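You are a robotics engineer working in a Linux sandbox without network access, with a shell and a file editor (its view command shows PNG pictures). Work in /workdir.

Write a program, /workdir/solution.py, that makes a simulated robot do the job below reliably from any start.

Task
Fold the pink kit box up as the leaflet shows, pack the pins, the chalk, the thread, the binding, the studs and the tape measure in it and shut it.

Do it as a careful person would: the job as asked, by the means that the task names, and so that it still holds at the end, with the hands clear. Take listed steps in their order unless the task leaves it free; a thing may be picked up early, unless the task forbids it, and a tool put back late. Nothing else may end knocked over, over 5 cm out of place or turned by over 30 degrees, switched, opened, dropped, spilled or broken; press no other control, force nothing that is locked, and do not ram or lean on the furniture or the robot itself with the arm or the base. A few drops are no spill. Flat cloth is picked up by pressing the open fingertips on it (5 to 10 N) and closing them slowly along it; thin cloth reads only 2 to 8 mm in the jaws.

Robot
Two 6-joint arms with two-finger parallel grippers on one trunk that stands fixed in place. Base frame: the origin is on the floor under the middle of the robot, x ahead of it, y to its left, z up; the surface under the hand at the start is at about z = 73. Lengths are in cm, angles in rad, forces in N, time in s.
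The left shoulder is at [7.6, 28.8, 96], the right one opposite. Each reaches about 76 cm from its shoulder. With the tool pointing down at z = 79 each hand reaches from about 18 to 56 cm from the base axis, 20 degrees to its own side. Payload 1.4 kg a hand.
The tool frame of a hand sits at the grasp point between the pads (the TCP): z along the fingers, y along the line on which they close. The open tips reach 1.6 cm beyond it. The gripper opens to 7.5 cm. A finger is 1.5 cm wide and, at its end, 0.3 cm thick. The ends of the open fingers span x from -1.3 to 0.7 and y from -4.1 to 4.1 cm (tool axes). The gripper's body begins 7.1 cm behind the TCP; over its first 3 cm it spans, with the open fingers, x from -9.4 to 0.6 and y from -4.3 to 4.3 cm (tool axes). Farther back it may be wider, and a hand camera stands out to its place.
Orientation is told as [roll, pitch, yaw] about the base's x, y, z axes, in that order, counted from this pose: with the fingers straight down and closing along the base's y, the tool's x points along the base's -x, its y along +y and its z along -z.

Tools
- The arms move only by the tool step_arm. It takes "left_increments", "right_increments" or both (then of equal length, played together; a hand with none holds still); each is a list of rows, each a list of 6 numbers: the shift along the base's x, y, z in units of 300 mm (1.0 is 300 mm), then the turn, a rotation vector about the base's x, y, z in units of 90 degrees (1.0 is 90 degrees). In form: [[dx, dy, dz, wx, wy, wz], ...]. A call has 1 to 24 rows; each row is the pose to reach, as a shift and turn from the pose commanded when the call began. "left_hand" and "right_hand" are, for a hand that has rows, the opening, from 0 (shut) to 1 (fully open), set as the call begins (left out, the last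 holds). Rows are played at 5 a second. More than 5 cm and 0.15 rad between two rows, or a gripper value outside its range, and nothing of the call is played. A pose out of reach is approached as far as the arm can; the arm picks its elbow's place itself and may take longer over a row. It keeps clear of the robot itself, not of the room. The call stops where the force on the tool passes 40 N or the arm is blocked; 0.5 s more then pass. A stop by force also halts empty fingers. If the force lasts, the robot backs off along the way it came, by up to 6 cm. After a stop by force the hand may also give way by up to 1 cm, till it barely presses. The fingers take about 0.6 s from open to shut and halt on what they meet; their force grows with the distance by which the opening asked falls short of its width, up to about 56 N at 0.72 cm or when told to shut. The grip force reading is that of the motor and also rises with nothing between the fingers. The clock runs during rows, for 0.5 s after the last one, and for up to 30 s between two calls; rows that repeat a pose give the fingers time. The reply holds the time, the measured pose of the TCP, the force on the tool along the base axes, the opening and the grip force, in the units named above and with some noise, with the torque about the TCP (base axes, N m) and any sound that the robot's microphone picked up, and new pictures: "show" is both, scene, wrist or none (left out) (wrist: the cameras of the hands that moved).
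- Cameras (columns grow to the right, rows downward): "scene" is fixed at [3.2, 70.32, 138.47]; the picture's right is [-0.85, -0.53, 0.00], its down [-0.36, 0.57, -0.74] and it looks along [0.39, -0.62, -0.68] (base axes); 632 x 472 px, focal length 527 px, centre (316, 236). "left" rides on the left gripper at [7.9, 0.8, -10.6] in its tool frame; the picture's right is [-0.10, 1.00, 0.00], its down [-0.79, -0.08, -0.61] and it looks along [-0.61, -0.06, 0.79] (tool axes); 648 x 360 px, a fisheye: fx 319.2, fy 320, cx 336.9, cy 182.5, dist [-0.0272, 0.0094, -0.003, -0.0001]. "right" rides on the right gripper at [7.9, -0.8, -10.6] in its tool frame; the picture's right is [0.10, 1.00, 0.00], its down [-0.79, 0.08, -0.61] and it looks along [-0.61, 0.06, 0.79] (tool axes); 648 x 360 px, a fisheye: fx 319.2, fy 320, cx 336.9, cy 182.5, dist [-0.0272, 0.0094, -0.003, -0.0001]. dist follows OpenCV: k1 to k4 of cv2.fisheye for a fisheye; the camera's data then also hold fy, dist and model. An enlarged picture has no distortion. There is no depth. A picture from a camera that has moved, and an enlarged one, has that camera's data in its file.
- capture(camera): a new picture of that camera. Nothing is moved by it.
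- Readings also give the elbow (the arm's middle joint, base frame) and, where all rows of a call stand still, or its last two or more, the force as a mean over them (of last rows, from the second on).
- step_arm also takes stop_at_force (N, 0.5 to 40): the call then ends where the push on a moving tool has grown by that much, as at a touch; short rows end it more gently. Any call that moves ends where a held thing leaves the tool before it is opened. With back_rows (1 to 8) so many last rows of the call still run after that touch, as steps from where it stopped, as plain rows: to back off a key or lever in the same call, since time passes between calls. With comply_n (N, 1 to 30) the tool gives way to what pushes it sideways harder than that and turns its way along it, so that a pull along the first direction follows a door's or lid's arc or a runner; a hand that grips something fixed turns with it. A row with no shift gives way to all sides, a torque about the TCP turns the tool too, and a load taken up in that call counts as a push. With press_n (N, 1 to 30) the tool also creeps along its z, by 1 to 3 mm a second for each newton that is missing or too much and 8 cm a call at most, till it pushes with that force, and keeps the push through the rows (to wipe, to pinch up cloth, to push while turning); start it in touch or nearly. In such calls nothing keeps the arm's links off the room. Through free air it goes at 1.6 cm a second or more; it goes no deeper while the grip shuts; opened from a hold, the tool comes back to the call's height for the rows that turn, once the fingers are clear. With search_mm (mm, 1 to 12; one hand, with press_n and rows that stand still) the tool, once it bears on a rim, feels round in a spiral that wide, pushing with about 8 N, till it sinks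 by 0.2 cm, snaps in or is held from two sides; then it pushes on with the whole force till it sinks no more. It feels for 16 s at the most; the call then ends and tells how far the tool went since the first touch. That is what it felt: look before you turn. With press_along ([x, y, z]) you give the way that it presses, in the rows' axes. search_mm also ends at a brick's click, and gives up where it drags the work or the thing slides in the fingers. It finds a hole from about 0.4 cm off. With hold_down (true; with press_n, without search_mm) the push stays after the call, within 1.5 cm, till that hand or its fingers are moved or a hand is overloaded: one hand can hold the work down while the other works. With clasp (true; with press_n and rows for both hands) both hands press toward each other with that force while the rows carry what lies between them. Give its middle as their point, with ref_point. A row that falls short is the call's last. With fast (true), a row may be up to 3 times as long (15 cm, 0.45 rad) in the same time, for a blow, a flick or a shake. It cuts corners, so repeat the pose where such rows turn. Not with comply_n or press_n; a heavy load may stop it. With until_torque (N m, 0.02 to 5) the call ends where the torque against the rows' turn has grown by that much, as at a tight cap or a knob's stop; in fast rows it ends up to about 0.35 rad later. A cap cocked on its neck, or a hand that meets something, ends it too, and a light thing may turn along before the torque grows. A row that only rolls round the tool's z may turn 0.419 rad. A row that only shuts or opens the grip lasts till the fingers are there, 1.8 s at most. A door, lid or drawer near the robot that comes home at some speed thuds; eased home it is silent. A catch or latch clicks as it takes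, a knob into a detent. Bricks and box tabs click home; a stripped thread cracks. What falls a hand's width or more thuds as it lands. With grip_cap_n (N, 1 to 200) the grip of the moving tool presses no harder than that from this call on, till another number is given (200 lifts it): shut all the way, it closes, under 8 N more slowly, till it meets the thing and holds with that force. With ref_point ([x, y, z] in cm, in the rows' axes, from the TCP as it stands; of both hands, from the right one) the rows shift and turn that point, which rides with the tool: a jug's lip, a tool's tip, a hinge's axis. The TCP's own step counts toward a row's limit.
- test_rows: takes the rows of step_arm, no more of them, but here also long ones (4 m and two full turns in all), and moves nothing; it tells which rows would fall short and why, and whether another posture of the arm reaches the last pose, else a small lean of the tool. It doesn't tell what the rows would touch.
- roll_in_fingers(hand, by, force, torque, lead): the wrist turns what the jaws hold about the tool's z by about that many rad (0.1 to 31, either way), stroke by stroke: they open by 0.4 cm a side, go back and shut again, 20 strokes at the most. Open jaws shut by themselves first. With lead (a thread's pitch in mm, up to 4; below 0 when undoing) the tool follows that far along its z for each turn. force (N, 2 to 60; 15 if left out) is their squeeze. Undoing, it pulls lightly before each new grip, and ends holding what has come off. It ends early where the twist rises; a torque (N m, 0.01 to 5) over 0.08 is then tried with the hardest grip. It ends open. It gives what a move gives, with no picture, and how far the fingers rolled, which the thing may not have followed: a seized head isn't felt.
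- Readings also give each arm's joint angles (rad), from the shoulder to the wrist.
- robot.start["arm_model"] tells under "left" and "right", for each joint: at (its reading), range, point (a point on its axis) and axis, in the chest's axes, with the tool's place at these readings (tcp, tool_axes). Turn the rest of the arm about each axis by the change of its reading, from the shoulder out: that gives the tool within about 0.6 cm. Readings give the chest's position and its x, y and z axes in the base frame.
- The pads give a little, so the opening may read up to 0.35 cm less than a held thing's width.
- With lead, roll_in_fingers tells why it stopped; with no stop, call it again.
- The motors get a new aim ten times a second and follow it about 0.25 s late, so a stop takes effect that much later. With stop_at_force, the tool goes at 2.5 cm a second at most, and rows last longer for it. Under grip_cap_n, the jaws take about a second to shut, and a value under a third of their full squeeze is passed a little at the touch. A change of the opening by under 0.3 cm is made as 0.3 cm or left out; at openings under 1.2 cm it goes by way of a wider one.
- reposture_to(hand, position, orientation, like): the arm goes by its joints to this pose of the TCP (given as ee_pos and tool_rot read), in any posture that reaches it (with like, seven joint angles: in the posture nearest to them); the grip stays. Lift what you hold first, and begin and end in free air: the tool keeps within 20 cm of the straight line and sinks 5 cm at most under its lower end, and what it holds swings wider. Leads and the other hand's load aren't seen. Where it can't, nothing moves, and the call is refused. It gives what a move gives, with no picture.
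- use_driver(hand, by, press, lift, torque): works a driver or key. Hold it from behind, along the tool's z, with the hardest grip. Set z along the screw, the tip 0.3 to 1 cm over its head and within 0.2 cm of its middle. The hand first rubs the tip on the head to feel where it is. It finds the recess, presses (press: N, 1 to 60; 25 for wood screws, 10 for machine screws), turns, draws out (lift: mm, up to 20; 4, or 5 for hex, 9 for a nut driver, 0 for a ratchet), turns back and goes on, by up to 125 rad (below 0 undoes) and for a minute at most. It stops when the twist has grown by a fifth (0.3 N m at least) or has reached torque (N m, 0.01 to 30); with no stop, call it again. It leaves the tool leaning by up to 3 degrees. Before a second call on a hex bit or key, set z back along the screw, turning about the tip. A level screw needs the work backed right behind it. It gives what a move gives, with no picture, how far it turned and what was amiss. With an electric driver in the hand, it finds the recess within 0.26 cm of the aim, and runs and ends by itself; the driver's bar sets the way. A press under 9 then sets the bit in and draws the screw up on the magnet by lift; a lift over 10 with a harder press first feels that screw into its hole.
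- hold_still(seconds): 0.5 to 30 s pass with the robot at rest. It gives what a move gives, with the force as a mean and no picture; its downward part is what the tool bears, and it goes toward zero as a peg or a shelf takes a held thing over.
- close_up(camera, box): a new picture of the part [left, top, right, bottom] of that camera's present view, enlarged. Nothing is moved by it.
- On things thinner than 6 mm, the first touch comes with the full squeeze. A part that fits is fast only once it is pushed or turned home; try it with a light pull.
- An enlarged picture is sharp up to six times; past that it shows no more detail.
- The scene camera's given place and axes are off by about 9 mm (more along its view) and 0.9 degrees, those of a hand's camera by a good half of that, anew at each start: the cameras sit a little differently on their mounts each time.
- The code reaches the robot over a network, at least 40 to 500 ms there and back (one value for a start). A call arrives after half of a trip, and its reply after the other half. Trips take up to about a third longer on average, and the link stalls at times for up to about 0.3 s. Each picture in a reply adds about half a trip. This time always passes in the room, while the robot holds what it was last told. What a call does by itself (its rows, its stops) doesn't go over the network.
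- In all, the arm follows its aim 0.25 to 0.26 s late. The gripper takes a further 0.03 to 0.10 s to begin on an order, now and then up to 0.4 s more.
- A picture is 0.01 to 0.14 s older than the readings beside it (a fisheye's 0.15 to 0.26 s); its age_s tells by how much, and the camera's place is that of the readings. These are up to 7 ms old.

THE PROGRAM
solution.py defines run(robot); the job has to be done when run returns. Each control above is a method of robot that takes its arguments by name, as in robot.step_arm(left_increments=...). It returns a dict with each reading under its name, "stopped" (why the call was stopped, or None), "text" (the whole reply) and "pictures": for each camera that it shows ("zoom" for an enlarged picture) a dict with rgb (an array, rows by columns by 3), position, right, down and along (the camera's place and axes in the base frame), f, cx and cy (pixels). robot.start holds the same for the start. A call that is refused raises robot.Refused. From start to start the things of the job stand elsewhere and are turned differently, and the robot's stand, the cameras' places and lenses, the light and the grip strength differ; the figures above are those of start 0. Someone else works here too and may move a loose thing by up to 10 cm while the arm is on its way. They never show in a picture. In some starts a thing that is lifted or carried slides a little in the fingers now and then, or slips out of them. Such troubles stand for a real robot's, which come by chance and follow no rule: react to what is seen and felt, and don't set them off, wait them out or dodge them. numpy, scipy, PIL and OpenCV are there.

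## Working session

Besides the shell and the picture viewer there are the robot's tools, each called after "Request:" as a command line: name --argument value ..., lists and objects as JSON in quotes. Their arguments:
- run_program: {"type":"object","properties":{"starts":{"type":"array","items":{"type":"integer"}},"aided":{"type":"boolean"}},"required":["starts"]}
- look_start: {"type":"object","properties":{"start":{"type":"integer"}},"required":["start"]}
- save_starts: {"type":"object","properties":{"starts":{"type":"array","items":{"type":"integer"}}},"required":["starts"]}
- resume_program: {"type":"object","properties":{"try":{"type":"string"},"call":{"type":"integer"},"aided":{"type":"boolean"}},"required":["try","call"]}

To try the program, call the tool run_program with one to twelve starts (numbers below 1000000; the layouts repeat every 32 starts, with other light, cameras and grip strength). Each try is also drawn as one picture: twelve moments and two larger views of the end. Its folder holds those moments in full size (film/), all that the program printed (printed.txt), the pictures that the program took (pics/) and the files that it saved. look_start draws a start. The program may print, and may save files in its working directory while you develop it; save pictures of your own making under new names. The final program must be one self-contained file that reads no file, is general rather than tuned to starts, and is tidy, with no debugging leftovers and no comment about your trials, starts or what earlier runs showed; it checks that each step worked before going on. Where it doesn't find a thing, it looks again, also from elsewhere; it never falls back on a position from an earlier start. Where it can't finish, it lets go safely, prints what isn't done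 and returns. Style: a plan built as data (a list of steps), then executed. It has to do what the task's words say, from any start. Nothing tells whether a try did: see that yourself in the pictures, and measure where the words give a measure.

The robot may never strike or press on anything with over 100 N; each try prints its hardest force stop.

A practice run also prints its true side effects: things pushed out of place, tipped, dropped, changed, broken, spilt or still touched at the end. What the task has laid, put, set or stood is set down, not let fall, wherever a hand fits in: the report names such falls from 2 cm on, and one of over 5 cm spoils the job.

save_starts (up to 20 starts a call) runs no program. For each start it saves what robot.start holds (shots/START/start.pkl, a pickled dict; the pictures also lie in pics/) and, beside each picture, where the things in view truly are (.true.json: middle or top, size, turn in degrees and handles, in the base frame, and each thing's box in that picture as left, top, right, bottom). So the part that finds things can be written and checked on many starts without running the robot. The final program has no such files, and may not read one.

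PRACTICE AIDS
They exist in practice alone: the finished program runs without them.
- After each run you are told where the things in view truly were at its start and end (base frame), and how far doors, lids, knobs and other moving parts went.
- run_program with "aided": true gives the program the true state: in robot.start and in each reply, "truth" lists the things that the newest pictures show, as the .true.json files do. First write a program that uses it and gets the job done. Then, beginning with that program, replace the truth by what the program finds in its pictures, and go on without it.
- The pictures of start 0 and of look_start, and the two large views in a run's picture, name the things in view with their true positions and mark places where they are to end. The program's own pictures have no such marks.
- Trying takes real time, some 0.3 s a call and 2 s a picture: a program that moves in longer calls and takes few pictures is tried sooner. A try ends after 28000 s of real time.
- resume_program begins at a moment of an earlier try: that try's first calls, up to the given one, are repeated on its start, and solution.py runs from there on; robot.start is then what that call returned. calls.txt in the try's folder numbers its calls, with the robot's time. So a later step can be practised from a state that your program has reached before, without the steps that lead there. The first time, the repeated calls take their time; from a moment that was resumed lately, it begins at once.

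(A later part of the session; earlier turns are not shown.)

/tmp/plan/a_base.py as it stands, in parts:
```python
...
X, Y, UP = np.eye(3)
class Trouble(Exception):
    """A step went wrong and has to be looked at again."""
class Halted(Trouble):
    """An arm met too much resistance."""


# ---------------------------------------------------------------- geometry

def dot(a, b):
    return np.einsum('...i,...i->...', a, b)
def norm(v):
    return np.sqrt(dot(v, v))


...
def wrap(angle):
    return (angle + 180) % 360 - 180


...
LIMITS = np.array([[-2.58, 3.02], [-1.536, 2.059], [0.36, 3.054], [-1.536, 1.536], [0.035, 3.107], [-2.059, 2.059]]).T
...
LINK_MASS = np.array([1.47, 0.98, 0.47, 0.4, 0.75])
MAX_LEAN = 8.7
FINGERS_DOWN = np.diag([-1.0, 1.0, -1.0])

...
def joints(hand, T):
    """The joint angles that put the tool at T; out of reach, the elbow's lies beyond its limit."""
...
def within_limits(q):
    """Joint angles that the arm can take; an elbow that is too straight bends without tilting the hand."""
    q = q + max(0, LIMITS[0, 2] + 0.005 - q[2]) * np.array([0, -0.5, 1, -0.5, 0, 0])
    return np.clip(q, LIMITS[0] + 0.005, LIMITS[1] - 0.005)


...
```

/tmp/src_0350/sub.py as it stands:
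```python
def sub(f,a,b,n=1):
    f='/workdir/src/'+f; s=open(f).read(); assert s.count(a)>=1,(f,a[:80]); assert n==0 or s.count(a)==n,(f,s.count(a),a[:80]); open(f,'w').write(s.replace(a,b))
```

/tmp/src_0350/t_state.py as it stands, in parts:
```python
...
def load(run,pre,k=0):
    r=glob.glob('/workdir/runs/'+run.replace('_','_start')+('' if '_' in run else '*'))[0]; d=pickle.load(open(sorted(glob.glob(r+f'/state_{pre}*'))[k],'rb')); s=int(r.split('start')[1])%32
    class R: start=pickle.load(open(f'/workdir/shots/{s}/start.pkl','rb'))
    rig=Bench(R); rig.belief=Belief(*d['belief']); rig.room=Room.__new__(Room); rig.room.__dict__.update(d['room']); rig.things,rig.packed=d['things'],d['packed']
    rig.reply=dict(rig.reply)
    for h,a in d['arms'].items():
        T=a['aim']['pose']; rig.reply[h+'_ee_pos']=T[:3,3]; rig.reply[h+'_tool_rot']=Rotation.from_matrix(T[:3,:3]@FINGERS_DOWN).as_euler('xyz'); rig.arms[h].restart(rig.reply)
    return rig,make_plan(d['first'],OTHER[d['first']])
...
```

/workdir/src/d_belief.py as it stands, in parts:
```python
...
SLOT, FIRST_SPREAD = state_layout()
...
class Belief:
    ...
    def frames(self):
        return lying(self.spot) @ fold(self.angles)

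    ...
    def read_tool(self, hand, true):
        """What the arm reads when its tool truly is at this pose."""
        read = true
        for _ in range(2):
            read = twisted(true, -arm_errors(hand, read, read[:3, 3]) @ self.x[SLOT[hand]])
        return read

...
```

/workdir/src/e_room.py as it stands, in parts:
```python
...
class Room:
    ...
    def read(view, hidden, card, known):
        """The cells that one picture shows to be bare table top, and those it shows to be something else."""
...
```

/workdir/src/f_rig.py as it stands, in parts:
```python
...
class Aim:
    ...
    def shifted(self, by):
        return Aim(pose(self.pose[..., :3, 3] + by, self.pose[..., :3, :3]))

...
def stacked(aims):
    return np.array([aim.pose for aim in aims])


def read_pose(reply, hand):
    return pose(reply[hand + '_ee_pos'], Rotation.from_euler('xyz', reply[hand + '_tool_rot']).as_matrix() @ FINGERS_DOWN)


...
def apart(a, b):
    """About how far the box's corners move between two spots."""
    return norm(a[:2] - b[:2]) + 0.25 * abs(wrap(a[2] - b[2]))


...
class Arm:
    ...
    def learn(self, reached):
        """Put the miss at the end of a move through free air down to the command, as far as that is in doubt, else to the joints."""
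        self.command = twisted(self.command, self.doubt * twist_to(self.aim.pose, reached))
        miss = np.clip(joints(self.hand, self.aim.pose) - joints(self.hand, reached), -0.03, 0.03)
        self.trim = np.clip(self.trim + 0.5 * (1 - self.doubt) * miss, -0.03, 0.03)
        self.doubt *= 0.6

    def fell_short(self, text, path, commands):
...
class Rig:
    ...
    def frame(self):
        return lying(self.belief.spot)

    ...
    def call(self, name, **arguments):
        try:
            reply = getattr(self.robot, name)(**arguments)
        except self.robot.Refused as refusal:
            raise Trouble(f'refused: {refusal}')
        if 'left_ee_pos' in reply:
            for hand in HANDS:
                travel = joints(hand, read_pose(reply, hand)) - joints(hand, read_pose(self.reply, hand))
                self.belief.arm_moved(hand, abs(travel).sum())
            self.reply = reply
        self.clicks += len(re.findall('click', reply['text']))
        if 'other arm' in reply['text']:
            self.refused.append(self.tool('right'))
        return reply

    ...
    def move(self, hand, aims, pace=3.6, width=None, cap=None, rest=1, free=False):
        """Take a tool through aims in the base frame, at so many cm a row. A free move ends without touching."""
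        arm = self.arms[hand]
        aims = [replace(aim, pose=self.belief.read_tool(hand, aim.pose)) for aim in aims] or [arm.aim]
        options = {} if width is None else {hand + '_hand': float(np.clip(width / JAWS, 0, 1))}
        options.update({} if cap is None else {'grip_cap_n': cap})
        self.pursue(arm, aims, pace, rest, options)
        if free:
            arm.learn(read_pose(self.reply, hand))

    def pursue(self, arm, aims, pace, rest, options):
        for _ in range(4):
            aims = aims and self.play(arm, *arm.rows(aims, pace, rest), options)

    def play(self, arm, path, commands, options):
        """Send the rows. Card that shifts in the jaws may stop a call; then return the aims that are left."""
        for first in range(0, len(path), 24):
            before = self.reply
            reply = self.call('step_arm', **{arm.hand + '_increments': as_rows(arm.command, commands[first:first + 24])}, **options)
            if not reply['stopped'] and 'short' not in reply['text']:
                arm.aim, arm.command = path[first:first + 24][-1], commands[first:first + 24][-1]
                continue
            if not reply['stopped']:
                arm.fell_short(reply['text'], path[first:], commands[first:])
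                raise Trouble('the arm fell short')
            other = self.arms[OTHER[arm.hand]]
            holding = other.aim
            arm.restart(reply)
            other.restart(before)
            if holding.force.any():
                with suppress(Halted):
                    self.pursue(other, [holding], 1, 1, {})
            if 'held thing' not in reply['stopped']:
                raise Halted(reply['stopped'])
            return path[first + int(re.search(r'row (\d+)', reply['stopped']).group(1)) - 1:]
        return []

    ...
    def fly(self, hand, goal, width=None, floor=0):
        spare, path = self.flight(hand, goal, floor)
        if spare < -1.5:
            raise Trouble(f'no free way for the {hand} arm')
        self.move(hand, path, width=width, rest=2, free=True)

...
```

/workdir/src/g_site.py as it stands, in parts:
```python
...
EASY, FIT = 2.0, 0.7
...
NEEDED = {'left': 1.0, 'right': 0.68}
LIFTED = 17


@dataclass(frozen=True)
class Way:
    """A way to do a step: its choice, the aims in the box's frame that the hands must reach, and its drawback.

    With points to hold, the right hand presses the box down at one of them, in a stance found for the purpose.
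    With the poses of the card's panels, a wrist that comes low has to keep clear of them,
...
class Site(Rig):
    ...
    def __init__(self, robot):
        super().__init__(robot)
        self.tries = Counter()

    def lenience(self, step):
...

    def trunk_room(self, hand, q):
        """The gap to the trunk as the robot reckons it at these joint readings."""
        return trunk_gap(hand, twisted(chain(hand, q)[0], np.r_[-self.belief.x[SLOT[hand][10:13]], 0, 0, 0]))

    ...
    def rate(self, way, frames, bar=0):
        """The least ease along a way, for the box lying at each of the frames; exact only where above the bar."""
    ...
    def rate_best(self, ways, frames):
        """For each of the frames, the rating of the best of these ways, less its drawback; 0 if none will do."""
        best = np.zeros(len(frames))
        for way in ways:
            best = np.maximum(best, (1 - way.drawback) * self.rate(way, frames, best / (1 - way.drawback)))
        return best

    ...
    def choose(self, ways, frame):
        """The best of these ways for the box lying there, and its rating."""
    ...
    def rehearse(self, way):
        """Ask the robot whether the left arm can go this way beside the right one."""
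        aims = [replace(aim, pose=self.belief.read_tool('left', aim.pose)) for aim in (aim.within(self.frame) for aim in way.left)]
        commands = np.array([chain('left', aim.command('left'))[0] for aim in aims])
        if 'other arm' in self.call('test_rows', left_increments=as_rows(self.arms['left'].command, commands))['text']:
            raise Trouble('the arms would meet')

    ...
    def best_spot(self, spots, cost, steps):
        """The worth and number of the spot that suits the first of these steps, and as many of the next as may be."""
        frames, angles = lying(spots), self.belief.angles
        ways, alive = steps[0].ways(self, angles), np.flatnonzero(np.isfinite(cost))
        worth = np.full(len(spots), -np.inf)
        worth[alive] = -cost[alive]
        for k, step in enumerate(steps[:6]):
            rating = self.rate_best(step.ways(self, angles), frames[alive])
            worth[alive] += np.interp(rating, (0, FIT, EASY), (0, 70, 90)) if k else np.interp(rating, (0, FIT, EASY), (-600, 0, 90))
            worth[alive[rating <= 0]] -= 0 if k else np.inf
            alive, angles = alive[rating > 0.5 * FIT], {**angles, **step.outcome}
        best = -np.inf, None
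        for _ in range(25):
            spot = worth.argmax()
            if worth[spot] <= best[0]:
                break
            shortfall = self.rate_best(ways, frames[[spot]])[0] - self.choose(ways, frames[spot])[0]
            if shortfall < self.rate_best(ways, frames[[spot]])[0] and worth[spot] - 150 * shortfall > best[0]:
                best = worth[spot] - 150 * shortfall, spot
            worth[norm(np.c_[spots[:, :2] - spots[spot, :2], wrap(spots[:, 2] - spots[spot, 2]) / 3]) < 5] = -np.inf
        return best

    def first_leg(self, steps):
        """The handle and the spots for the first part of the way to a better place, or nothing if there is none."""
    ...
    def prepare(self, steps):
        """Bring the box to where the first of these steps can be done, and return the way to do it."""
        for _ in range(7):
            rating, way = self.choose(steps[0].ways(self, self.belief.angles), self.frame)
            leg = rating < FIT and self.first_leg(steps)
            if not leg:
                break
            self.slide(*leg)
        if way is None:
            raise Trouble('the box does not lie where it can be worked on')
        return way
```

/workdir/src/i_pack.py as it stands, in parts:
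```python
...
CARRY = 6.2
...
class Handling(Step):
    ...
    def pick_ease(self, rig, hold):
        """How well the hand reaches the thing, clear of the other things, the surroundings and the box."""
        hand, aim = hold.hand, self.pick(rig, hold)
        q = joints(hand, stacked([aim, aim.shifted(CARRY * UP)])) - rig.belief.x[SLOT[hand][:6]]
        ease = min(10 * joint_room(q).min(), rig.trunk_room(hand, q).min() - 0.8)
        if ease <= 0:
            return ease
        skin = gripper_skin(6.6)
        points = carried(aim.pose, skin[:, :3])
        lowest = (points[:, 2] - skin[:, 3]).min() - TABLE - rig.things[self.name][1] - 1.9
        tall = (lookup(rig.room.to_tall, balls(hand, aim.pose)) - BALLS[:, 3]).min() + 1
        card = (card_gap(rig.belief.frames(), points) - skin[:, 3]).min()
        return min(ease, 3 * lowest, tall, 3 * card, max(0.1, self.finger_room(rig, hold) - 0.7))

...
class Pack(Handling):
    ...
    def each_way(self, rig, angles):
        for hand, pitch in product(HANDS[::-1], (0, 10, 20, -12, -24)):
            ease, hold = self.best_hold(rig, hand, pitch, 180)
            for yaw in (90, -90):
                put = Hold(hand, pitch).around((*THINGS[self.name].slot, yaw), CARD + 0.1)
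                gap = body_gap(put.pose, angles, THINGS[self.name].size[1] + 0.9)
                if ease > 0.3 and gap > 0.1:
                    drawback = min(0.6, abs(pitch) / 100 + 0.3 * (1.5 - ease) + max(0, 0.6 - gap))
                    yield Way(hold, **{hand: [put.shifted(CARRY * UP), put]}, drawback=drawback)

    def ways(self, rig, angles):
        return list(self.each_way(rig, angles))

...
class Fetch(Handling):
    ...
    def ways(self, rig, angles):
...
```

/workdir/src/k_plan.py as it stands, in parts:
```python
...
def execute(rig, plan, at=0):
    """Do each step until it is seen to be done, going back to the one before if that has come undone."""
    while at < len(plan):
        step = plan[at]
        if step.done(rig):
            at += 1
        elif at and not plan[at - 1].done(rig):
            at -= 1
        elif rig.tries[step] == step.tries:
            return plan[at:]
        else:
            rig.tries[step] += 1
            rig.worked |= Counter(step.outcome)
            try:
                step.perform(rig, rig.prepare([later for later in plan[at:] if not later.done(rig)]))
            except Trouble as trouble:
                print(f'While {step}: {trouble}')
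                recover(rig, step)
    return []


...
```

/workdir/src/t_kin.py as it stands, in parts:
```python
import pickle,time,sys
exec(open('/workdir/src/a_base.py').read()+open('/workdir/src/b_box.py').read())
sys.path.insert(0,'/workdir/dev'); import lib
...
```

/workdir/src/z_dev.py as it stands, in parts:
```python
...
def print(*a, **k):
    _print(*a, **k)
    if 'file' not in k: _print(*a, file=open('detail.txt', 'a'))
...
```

```bash
cd /workdir; cat > /tmp/e2.py <<'E'
import sys; sys.path.insert(0,'src')
from sub import sub
sub('a_base.py','''    """An arm met too much resistance."""
''','''    """An arm met too much resistance."""


class Hindered(Trouble):
    """An arm cannot go the way that was planned for it."""
''')
sub('f_rig.py',"raise Trouble('the arm fell short')","raise Hindered('the arm fell short')")
sub('f_rig.py',"raise Trouble(f'no free way","raise Hindered(f'no free way")
sub('g_site.py',"raise Trouble('the arms would meet')","raise Hindered('the arms would meet')")
sub('f_rig.py',"if 'other arm' in reply['text']:","if 'would meet' in reply['text']:")
sub('a_base.py',"""    q = q + max(0, LIMITS[0, 2] + 0.005 - q[2]) * np.array([0, -0.5, 1, -0.5, 0, 0])
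""","""    q = q + max(0, LIMITS[0, 2] + 0.005 - q[2]) * BENDING
""")
sub('a_base.py',"""MAX_LEAN = 8.7
""","""BENDING = np.array([0, -0.5, 1, -0.5, 0, 0])
MAX_LEAN = 8.7
""")
sub('f_rig.py',"""        miss = np.clip(joints(self.hand, self.aim.pose) - joints(self.hand, reached), -0.03, 0.03)
        self.trim = np.clip(self.trim + 0.5 * (1 - self.doubt) * miss, -0.03, 0.03)
        self.doubt *= 0.6
""","""        q = within_limits(joints(self.hand, self.aim.pose))
        miss = q - joints(self.hand, reached)
        # The bend of an elbow that is almost straight hardly moves the tool, so its miss tells little.
        miss -= np.interp(q[2], (0.45, 0.7), (1, 0)) * miss[2] * BENDING
        self.trim = np.clip(self.trim + 0.5 * (1 - self.doubt) * np.clip(miss, -0.03, 0.03), -0.03, 0.03)
        self.doubt *= 0.6
""")
sub('f_rig.py',"""        if free:
            arm.learn(read_pose(self.reply, hand))
""","""        for again in (True, True, False) if free else ():
            reached = read_pose(self.reply, hand)
            arm.learn(reached)
            if not again or norm((reached - arm.aim.pose)[:3, 3]) < 0.6:
                break
            self.pursue(arm, [arm.aim], pace, 2, {})
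""")
sub('f_rig.py',"A free move ends without touching.","A free move touches nothing, and is corrected.")
sub('i_pack.py',"""        q = joints(hand, stacked([aim, aim.shifted(CARRY * UP)])) - rig.belief.x[SLOT[hand][:6]]
""","""        q = joints(hand, np.array([rig.belief.read_tool(hand, aim.shifted(height * UP).pose) for height in (0, CARRY)]))
""")
sub('i_pack.py',"drawback = min(0.6, abs(pitch) / 100 + 0.3 * (1.5 - ease) + max(0, 0.6 - gap))","drawback = min(0.7, abs(pitch) / 100 + 0.6 * (1.5 - ease) + max(0, 0.6 - gap))")
sub('g_site.py',"""        self.tries = Counter()
""","""        self.tries, self.hindrances = Counter(), []
""")
sub('g_site.py',"""    def trunk_room(""","""    def balked(self, step, spots):
        \"\"\"Whether an arm has been hindered in this step more than once with the box near each of the spots.\"\"\"
        return sum(apart(spots, spot) < 6 for hindered, spot in self.hindrances if hindered == step) > 1

    def trunk_room(""")
sub('f_rig.py',"""    return norm(a[:2] - b[:2]) + 0.25 * abs(wrap(a[2] - b[2]))""","""    return norm(a[..., :2] - b[:2]) + 0.25 * abs(wrap(a[..., 2] - b[2]))""")
sub('g_site.py',"""        worth[alive] = -cost[alive]
""","""        worth[alive] = -cost[alive] - 500 * self.balked(steps[0], spots[alive])
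""")
sub('g_site.py',"""            worth[alive] += np.interp(rating, (0, FIT, EASY), (0, 70, 90)) if k else np.interp(rating, (0, FIT, EASY), (-600, 0, 90))
            worth[alive[rating <= 0]] -= 0 if k else np.inf
""","""            worth[alive] += np.interp(rating, (0, FIT, EASY), (0, 70, 90)) if k else merit(rating)
""")
sub('g_site.py',"""            shortfall = self.rate_best(ways, frames[[spot]])[0] - self.choose(ways, frames[spot])[0]
            if shortfall < self.rate_best(ways, frames[[spot]])[0] and worth[spot] - 150 * shortfall > best[0]:
                best = worth[spot] - 150 * shortfall, spot
""","""            with_holder = worth[spot] + merit(self.choose(ways, frames[spot])[0]) - merit(self.rate_best(ways, frames[[spot]])[0])
            if with_holder > best[0]:
                best = with_holder, spot
""")
sub('g_site.py',"""LIFTED = 17

""","""LIFTED = 17


def merit(rating):
    \"\"\"What it is worth, in terms of a route's cost, that the step at hand is rated so.\"\"\"
    return np.where(rating > 0, np.interp(rating, (0, FIT, EASY), (-600, 0, 90)), -np.inf)

""")
sub('g_site.py',"""            leg = rating < FIT and self.first_leg(steps)
""","""            leg = (rating < FIT or self.balked(steps[0], self.belief.spot)) and self.first_leg(steps)
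""")
sub('k_plan.py',"""                print(f'While {step}: {trouble}')
""","""                print(f'While {step}: {trouble}')
                if isinstance(trouble, Hindered):
                    rig.hindrances.append((step, rig.belief.spot))
""")
E
python3 /tmp/e2.py; cat > /tmp/c6.py <<'E'
exec(open('/workdir/src/t_state.py').read())
rig,plan=load('121_163','22',0); t=time.time(); W=plan[22].ways(rig,rig.belief.angles); print(time.time()-t)
for w in W: print(w.choice,round(w.drawback,2),rig.rate(w,rig.frame[None]))
t=time.time(); W=plan[30].ways(rig,rig.belief.angles); print(time.time()-t)
rig,plan=load('121_164','08',1); t=time.time(); print(rig.choose(plan[8].ways(rig,rig.belief.angles),rig.frame)[0]); leg=rig.first_leg(plan[8:]); print(leg and leg[1][[0,-1]],time.time()-t)
rig.hindrances=[(plan[8],rig.belief.spot)]*2;leg=rig.first_leg(plan[8:]); print(leg and leg[1][[0,-1]],time.time()-t)
E
python3 /tmp/c6.py
```

```text
0.4870786666870117
Hold(hand='right', pitch=0, turn=180, cant=0) 0.0 [-2.98]
Hold(hand='right', pitch=0, turn=180, cant=0) 0.34 [-1.22]
Hold(hand='right', pitch=10, turn=180, cant=0) 0.42 [-2.69]
Hold(hand='right', pitch=-12, turn=180, cant=0) 0.12 [-3.5]
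Hold(hand='right', pitch=-12, turn=180, cant=0) 0.12 [-1.22]
Hold(hand='right', pitch=-24, turn=180, cant=0) 0.39 [-4.2]
Hold(hand='right', pitch=-24, turn=180, cant=0) 0.39 [-1.22]
Hold(hand='left', pitch=0, turn=0, cant=-7) 0.54 [2.]
Hold(hand='left', pitch=0, turn=0, cant=-7) 0.7 [2.]
Hold(hand='left', pitch=10, turn=0, cant=-4) 0.61 [2.]
Hold(hand='left', pitch=20, turn=0, cant=0) 0.7 [2.]
Hold(hand='left', pitch=-12, turn=180, cant=10) 0.57 [2.]
Hold(hand='left', pitch=-12, turn=180, cant=10) 0.57 [1.34]
Hold(hand='left', pitch=-24, turn=180, cant=4) 0.57 [2.]
Hold(hand='left', pitch=-24, turn=180, cant=4) 0.57 [0.11]
2.987459182739258
0.46165840433527716
None 5.096532821655273
[[  32.92   31.05 -277.46]
 [  32.92   27.05 -295.46]] 9.977948665618896
```

```bash
cd /workdir; (python3 src/t_plan.py 121_164 121_163 121_167 > /tmp/p1.txt 2>&1 & python3 src/t_plan.py 121_194 121_170 121_153 > /tmp/p2.txt 2>&1; wait); cat /tmp/p1.txt /tmp/p2.txt; grep -h "no place" -B4 -A4 runs/121_start167/detail.txt | cut -c1-150; grep -h "no place" -B6 -A4 runs/121_start164/detail.txt | cut -c1-150
```

```text
121_164 [ 31.17  17.62 -54.85]: >drag(27,28,-55) Pr >(33,34,101) Fo Pr Fo >(35,36,161) Ea >(29,40,-157) Ea >(33,34,41) >(33,30,11) Pr >(29,38,107) >(29,34,173) Ra0.8 Ro0.7 >(37,42,-175) Ea Ea Pr0.9 >(59,24,83) Fo Pr >(55,26,89) Fo0.7 >(45,22,29) Pr Fo Pa Pa Fe[  30.    2. -135.] Pa Pa0.8 Pa >(59,22,77) Pa0.6 >(47,26,59) >(29,18,5) Cr Sh 15 legs 108 s
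121_163 [ 36.45  22.13 -50.83]: Pr0.8 >(34,30,-69) Fo Pr Fo >(46,26,-147) Ea Ea0.8 Pr Ra1.0 Ro0.8 >(40,40,-153) Ea Ea >(58,12,63) Pr Fo0.9 Pr Fo >(48,20,33) Pr Fo Pa Pa >(30,18,-33) Pa Pa0.8 Pa Pa >(30,16,3) Cr Sh 7 legs 85 s
121_167 [ 29.77   9.15 -70.26]: >drag(34,21,-70) Pr >drag(34,13,-70) >(34,15,-106) Fo Pr >(34,23,-112) Fo Ea0.9 >(44,21,-160) Ea Pr >(42,15,-142) Ra0.7 Ro >(40,31,-172) Ea Ea >(54,27,92) Pr Fo Pr >(54,-1,50) Fo >(52,31,140) Pr Fo Pa0.8 >(32,7,38) Pa Pa Pa Pa Pa >(44,3,2) Cr Sh 12 legs 71 s
121_194 [33.92 25.32 10.99]: >drag(22,57,11) Pr >(20,61,11) Fo >(22,83,89) >(32,29,83) Pr Fo >(30,37,-151) Ea >(34,27,167) Ea Pr Ra Ro Ea >(34,39,-163) Ea >(28,83,149) Pr Fo0.9 Pr Fo0.8 >(38,27,35) Pr Fo Fe[ 54.  12. -90.] Pa >(32,7,41) Pa0.9 Pa Pa Fe[46. 22. 45.] Pa Pa >(32,15,5) Cr Sh 11 legs 90 s
121_170 [ 42.16  19.1  -74.03]: Pr Fo >(36,29,-104) Pr Fo Ea1.0 >(36,35,178) Ea Pr >(30,33,172) Ra0.9 Ro0.9 Ea >(36,39,-176) Ea >(62,31,82) Pr Fo Pr Fo0.8 >(38,15,16) Pr Fo Pa >(32,13,-2) Pa Pa Pa Pa Pa Cr Sh 7 legs 79 s
121_153 [ 48.41  24.31 154.53]: >drag(34,44,155) Pr Fo0.9 >(34,44,119) Pr Fo >(38,20,179) Ea Ea Pr Ra Ro Ea >(52,34,119) Ea Pr >(60,36,107) Fo Pr Fo0.9 >(44,12,23) Pr Fo Pa >(36,4,35) Pa Pa Pa Pa Pa >(32,12,-1) Cr Sh 8 legs 91 s
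544 see l 0.76 (45,21,-162) e[-0.3  0.7  0.9] iw=33/17
546 slide ('right side', 0) [  44.6   20.7 -162.1] [  40.6   14.7 -138.1]
556 see l 0.93 (45,21,-162) e[-0.3  0.7  0.8] iw=33/17
571 see ls 0.94 !l5/12 (40,15,-137) e[-0.1  0.6  0.6] iw=16/17
While raising the front wall: there is no place at which it can be done
629 see llrrs 0.86 (40,15,-137) e[-0.1  0.6  0.7]
632 == 6 lifting the inner wall ([3.5, -13.6], 1, 0) 0.8
636 see l 0.89 (40,15,-137) e[-0.1  0.5  0.8]
654 see l 0.88 (40,15,-137) e[-0.2  0.6  0.8] iw=22/22
149 == 0 lifting the right side ([10.6, 2.7], -1, 0) 0.7
153 see l 0.98 (28,25,-54) e[0.8 0.1 0.6]
172 see l 0.82 !lbe2/15 (27,26,-54) e[0.8 0.1 0.8] rs=18/19
174 slide None [ 27.4  25.7 -54.2] [ 23.4  29.7 -54.2]
179 see l 0.81 !bw6/15 (27,26,-54) e[0.8 0.2 0.9]
189 see ls 0.91 (25,28,-54) e[0.8 0.1 0.5]
While folding the right side: there is no place at which it can be done
238 see llrrs 0.92 !bw7/23 (25,28,-53) e[0.8 0.2 0.5]
240 slide None [ 24.9  28.4 -53.5] [ 26.9  26.4 -53.5]
246 see l 0.80 !bw6/17 (25,28,-53) e[0.8 0.1 0.7]
255 see ls 0.91 !bw8/17 (27,27,-53) e[0.8 0.  0.6]
```

```bash
cd /workdir && ls bak | tail -5 && wc -l src/[a-k]_*.py && cat src/dev.sh && cat src/build.sh
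```

```text
093
094
095
096
final_112.py
   253 src/a_base.py
   135 src/b_box.py
   124 src/c_eye.py
   257 src/d_belief.py
   175 src/e_room.py
   305 src/f_rig.py
   398 src/g_site.py
   312 src/h_steps.py
   250 src/i_pack.py
   223 src/j_lid.py
   239 src/k_plan.py
  2671 total
#!/bin/bash
# dev.sh "python lines" [RUN STATEPREFIX] : build with the overlay; with RUN, resume from a saved state (prints the call number)
cd /workdir/src; echo "$1" > /tmp/cfg.py
if [ -n "$2" ]; then python3 - "$2" "$3" >> /tmp/cfg.py <<'PY'
import sys,glob,pickle,base64,zlib,re,numpy as np
d=glob.glob('/workdir/runs/'+sys.argv[1].replace('_','_start')+('' if '_' in sys.argv[1] else '*'))[0]; f=sorted(glob.glob(d+'/state_'+sys.argv[2]+'*'))[0]; s=pickle.load(open(f,'rb'))
s['room']={k:v.astype('f4') for k,v in s['room'].items()}
L=[l.split() for l in open(d+'/calls.txt') if 'hold_still' in l]; l=min(L,key=lambda l:abs(float(l[1])-s['time']))
print(d.split('/')[-1],f.split('/')[-1],'call',l,file=sys.stderr)
print("DEV['resume']=pickle.loads(zlib.decompress(base64.b64decode(%r)))"%base64.b64encode(zlib.compress(pickle.dumps(s))))
PY
fi
./build.sh z_dev.py /tmp/cfg.py
#!/bin/bash
# build.sh [overlay.py ...] : concatenate the sources (and development overlays) into solution.py
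cd /workdir/src; cat [a-k]_*.py "$@" > ../solution.py; python3 -m py_compile ../solution.py && wc -l ../solution.py; rm -rf ../__pycache__
```

```bash
cd /workdir && mkdir -p bak/097 && cp src/*.py src/*.sh bak/097/ && src/dev.sh "DEV.update()"
```

```text
2811 ../solution.py
```

Request:
run_program --starts '[163,164,171,172,173,174,175,176,177,178,179,228]' --aided true

```text
start 163: the program ran to its end; ended at 2001 s after 808 calls; force stops 0; side effects: none; picture: runs/122_start163/film.png
truly, at the start (base frame, cm): pink kit box middle [35.7, 22.5, 73.1], turned -50.0 degrees; pins middle [30.2, -7.4, 74.8], turned 30.0 degrees; pink kit box inside top [35.9, 22.6, 73.3], turned -50.0 degrees; chalk middle [42.8, -11.2, 74.7], turned 20.0 degrees; thread middle [38.2, -23.5, 74.8], turned 34.0 degrees; binding middle [46.8, -19.2, 74.8], turned 23.0 degrees; studs middle [38.8, -3.1, 74.8], turned 26.0 degrees; tape measure middle [34.4, -15.3, 74.8], turned 26.0 degrees; pink kit box right front ear middle [35.8, 5.6, 73.1], turned to -0.0 degrees (shut 90.0, open 0.0); pink kit box wall top middle [25.5, 14.0, 73.1], turned to -0.0 degrees (shut 90.0, open 0.0); pink kit box front wall middle [27.6, 15.7, 73.1], turned to -0.0 degrees (shut 90.0, open 0.0); pink kit box inner wall middle [23.4, 12.3, 73.1], turned to -0.0 degrees (shut 90.0, open 0.0); pink kit box right side middle [44.1, 12.5, 73.1], turned to 0.0 degrees (shut 90.0, open 0.0); small work board middle [38.5, -13.3, 73.4], turned 26.0 degrees; pink kit box left front ear middle [19.1, 25.7, 73.1], turned to -0.0 degrees (shut 90.0, open 0.0); pink kit box right back ear middle [52.2, 19.2, 73.1], turned to 0.0 degrees (shut 90.0, open 0.0)
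truly, at the end (base frame, cm): pink kit box middle [30.1, 16.4, 73.1], turned 3.0 degrees; pink kit box back wall middle [29.7, 24.7, 75.6], turned to 87.5 degrees (shut 90.0, open 0.0); pink kit box lid middle [30.1, 17.1, 77.7], turned to 94.5 degrees (shut 90.0, open 0.0); pink kit box right side middle [40.8, 17.0, 75.6], turned to 90.2 degrees (shut 90.0, open 0.0); pink kit box left back ear middle [21.8, 23.8, 75.6], turned to 89.4 degrees (shut 90.0, open 0.0); small work board middle [38.5, -13.3, 73.4], turned 26.0 degrees; pink kit box wall top middle [30.6, 8.6, 78.0], turned to 84.1 degrees (shut 90.0, open 0.0); pink kit box inner wall middle [30.5, 9.0, 75.7], turned to 95.0 degrees (shut 90.0, open 0.0); pink kit box front wall middle [30.6, 8.3, 75.6], turned to 89.4 degrees (shut 90.0, open 0.0); pink kit box left lid wing middle [20.0, 16.3, 75.8], turned to 92.1 degrees (shut 90.0, open 0.0); pink kit box left side middle [19.5, 15.9, 75.6], turned to 89.6 degrees (shut 90.0, open 0.0)
truly, parts that move: pink kit box right front ear turns from 90 (shut) to 0 (open) degrees: -0 at the start, -21.6 to 154.5 on the way, 89.6 at the end; pink kit box wall top turns from 90 (shut) to 0 (open) degrees: -0 at the start, -1 to 86.6 on the way, 84.1 at the end; pink kit box front wall turns from 90 (shut) to 0 (open) degrees: -0 at the start, -0.2 to 90.6 on the way, 89.4 at the end; pink kit box inner wall turns from 90 (shut) to 0 (open) degrees: -0 at the start, -0 to 126.8 on the way, 95 at the end; pink kit box right side turns from 90 (shut) to 0 (open) degrees: 0 at the start, 0 to 145.3 on the way, 90.2 at the end; pink kit box left front ear turns from 90 (shut) to 0 (open) degrees: -0 at the start, -16.3 to 147.6 on the way, 89.6 at the end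; pink kit box right back ear turns from 90 (shut) to 0 (open) degrees: 0 at the start, -21.9 to 153.4 on the way, 89.4 at the end; pink kit box back wall turns from 90 (shut) to 0 (open) degrees: -0 at the start, -1.8 to 90.5 on the way, 87.5 at the end
While turning in the right back ear: the ear is not between the jaws
The box is folded, packed and shut.
cpu 226

start 164: the program ran to its end; ended at 2282 s after 996 calls; force stops 0; side effects: none; picture: runs/122_start164/film.png
truly, at the start (base frame, cm): pink kit box middle [30.0, 17.3, 73.1], turned -55.0 degrees; pins middle [43.3, -11.4, 74.8], turned 114.0 degrees; pink kit box inside top [30.1, 17.4, 73.3], turned -55.0 degrees; chalk middle [48.6, 0.7, 74.7], turned 104.0 degrees; thread middle [60.3, -5.3, 74.8], turned 118.0 degrees; binding middle [57.0, 3.8, 74.8], turned 107.0 degrees; studs middle [40.1, -2.3, 74.8], turned 110.0 degrees; tape measure middle [51.7, -8.1, 74.8], turned 110.0 degrees; pink kit box back wall middle [38.7, 23.3, 73.1], turned to -0.0 degrees (shut 90.0, open 0.0); pink kit box right side middle [37.4, 6.5, 73.1], turned to 0.0 degrees (shut 90.0, open 0.0); pink kit box right back ear middle [46.0, 12.5, 73.1], turned to 0.0 degrees (shut 90.0, open 0.0); pink kit box left side middle [22.6, 28.1, 73.1], turned to 0.0 degrees (shut 90.0, open 0.0); pink kit box left back ear middle [31.2, 34.0, 73.1], turned to 0.0 degrees (shut 90.0, open 0.0); pink kit box front wall middle [21.2, 11.3, 73.1], turned to -0.0 degrees (shut 90.0, open 0.0); pink kit box lid middle [47.0, 29.0, 73.1], turned to 0.0 degrees (shut 90.0, open 0.0); pink kit box right front ear middle [28.5, 0.4, 73.1], turned to -0.0 degrees (shut 90.0, open 0.0)
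truly, at the end (base frame, cm): pink kit box lid middle [29.9, 19.0, 77.9], turned to 93.0 degrees (shut 90.0, open 0.0); pink kit box right lid wing middle [40.1, 19.7, 76.0], turned to 87.7 degrees (shut 90.0, open 0.0); pink kit box right side middle [40.6, 19.4, 75.6], turned to 89.4 degrees (shut 90.0, open 0.0); pink kit box back wall middle [29.1, 26.5, 75.6], turned to 87.4 degrees (shut 90.0, open 0.0); pink kit box wall top middle [30.8, 10.4, 78.0], turned to 80.4 degrees (shut 90.0, open 0.0); pink kit box left back ear middle [21.2, 25.2, 75.6], turned to 89.4 degrees (shut 90.0, open 0.0); pink kit box lid flap middle [30.7, 11.3, 75.9], turned to 86.6 degrees (shut 90.0, open 0.0); pink kit box inner wall middle [30.8, 10.8, 75.7], turned to 98.6 degrees (shut 90.0, open 0.0); pink kit box front wall middle [30.8, 10.1, 75.6], turned to 89.5 degrees (shut 90.0, open 0.0); pink kit box left lid wing middle [19.9, 17.6, 76.0], turned to 92.7 degrees (shut 90.0, open 0.0); pink kit box left side middle [19.4, 17.1, 75.6], turned to 89.6 degrees (shut 90.0, open 0.0); kit box leaflet middle [57.4, 56.7, 86.3], turned -47.0 degrees; small work board middle [50.2, -3.8, 73.4], turned 110.0 degrees
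truly, parts that move: pink kit box back wall turns from 90 (shut) to 0 (open) degrees: -0 at the start, -1.6 to 90.5 on the way, 87.4 at the end; pink kit box right side turns from 90 (shut) to 0 (open) degrees: 0 at the start, 0 to 144 on the way, 89.4 at the end; pink kit box right back ear turns from 90 (shut) to 0 (open) degrees: 0 at the start, -18.4 to 154.5 on the way, 89.4 at the end; pink kit box left side turns from 90 (shut) to 0 (open) degrees: 0 at the start, 0 to 143.8 on the way, 89.6 at the end; pink kit box left back ear turns from 90 (shut) to 0 (open) degrees: 0 at the start, -17.8 to 147.3 on the way, 89.4 at the end; pink kit box front wall turns from 90 (shut) to 0 (open) degrees: -0 at the start, -0.2 to 90.6 on the way, 89.5 at the end; pink kit box lid turns from 90 (shut) to 0 (open) degrees: 0 at the start, -0.2 to 93 on the way, 93 at the end; pink kit box right front ear turns from 90 (shut) to 0 (open) degrees: -0 at the start, -18.1 to 154.8 on the way, 89.6 at the end
While fetching the thread: the fingers do not get down beside the thread
While fetching the thread: the thread lay elsewhere
The box is folded, packed and shut.
cpu 240

start 171: the program crashed; ended at 1413 s after 516 calls; force stops 1, the hardest at 40 N; side effects: none; picture: runs/122_start171/film.png
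truly, at the start (base frame, cm): pink kit box middle [41.1, 19.3, 73.1], turned -90.0 degrees; pins middle [37.9, -5.5, 74.8], turned -9.0 degrees; pink kit box inside top [41.2, 19.3, 73.3], turned -90.0 degrees; chalk middle [45.2, -16.4, 74.7], turned -19.0 degrees; thread middle [33.8, -23.0, 74.8], turned -5.0 degrees; binding middle [43.1, -25.2, 74.8], turned -16.0 degrees; studs middle [47.2, -7.7, 74.8], turned -13.0 degrees; tape measure middle [36.0, -14.3, 74.8], turned -13.0 degrees; small work board middle [40.5, -15.3, 73.4], turned -13.0 degrees; pink kit box right front ear middle [30.4, 6.2, 73.1], turned to -0.0 degrees (shut 90.0, open 0.0); pink kit box inner wall middle [25.1, 19.2, 73.1], turned to -0.0 degrees (shut 90.0, open 0.0); pink kit box wall top middle [27.8, 19.2, 73.1], turned to -0.0 degrees (shut 90.0, open 0.0); pink kit box front wall middle [30.5, 19.2, 73.1], turned to -0.0 degrees (shut 90.0, open 0.0); pink kit box right side middle [41.1, 6.2, 73.1], turned to 0.0 degrees (shut 90.0, open 0.0); pink kit box left front ear middle [30.3, 32.3, 73.1], turned to -0.0 degrees (shut 90.0, open 0.0); pink kit box right back ear middle [51.6, 6.2, 73.1], turned to 0.0 degrees (shut 90.0, open 0.0)
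truly, at the end (base frame, cm): pink kit box middle [34.0, 12.0, 73.2], turned 2.0 degrees; pins middle [37.9, -5.5, 74.8], turned -9.0 degrees; pink kit box inside top [34.0, 12.2, 73.3], turned 2.0 degrees; chalk middle [45.2, -16.4, 74.7], turned -19.0 degrees; thread middle [33.8, -23.0, 74.8], turned -5.0 degrees; binding middle [43.1, -25.2, 74.8], turned -16.0 degrees; studs middle [47.2, -7.7, 74.8], turned -13.0 degrees; tape measure middle [36.0, -14.3, 74.8], turned -13.0 degrees; pink kit box lid flap middle [33.0, 41.3, 74.8], turned to 58.8 degrees (shut 90.0, open 0.0); pink kit box lid middle [33.3, 32.6, 73.1], turned to 0.0 degrees (shut 90.0, open 0.0); pink kit box right lid wing middle [43.3, 33.3, 75.0], turned to 93.8 degrees (shut 90.0, open 0.0); pink kit box left lid wing middle [23.2, 32.6, 75.0], turned to 93.0 degrees (shut 90.0, open 0.0); pink kit box back wall middle [33.6, 22.6, 73.2], turned to -0.0 degrees (shut 90.0, open 0.0); pink kit box left back ear middle [25.8, 19.7, 75.6], turned to 85.5 degrees (shut 90.0, open 0.0); pink kit box right back ear middle [41.7, 20.1, 75.5], turned to 90.2 degrees (shut 90.0, open 0.0); pink kit box right side middle [44.7, 12.4, 75.6], turned to 90.0 degrees (shut 90.0, open 0.0)
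truly, parts that move: pink kit box right front ear turns from 90 (shut) to 0 (open) degrees: -0 at the start, -18 to 154.6 on the way, 89.6 at the end; pink kit box inner wall turns from 90 (shut) to 0 (open) degrees: -0 at the start, -0.3 to 126.2 on the way, 94.7 at the end; pink kit box wall top turns from 90 (shut) to 0 (open) degrees: -0 at the start, -0.5 to 85.2 on the way, 84.4 at the end; pink kit box front wall turns from 90 (shut) to 0 (open) degrees: -0 at the start, -0.2 to 90.6 on the way, 89.4 at the end; pink kit box right side turns from 90 (shut) to 0 (open) degrees: 0 at the start, 0 to 144 on the way, 90 at the end; pink kit box left front ear turns from 90 (shut) to 0 (open) degrees: -0 at the start, -17.3 to 147.4 on the way, 89.6 at the end; pink kit box right back ear turns from 90 (shut) to 0 (open) degrees: 0 at the start, -18.3 to 154.7 on the way, 90.2 at the end; pink kit box left side turns from 90 (shut) to 0 (open) degrees: 0 at the start, 0 to 143.7 on the way, 89.4 at the end
While lifting the left side: stopped in row 6 (left hand): the force on the tool passed its limit at 40 N (the readings are from after the stop); the commanded pose is now the measured one
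Traceback (most recent call last):
  File "solution.py", line 2754, in run
    try: _run(robot)
         ~~~~^^^^^^^
  File "solution.py", line 2666, in run
    left = execute(rig, best_plan(rig))
  File "solution.py", line 2738, in dev_execute
    return _execute(rig, plan, DEV.get('at', DEV['resume']['at']) if DEV['resume'] else 0)
  File "solution.py", line 2642, in execute
    step.perform(rig, rig.prepare([later for later in plan[at:] if not later.done(rig)]))
    ~~~~~~~~~~~~^^^^^^^^^^^^^^^^^^^^^^^^^^^^^^^^^^^^^^^^^^^^^^^^^^^^^^^^^^^^^^^^^^^^^^^^^
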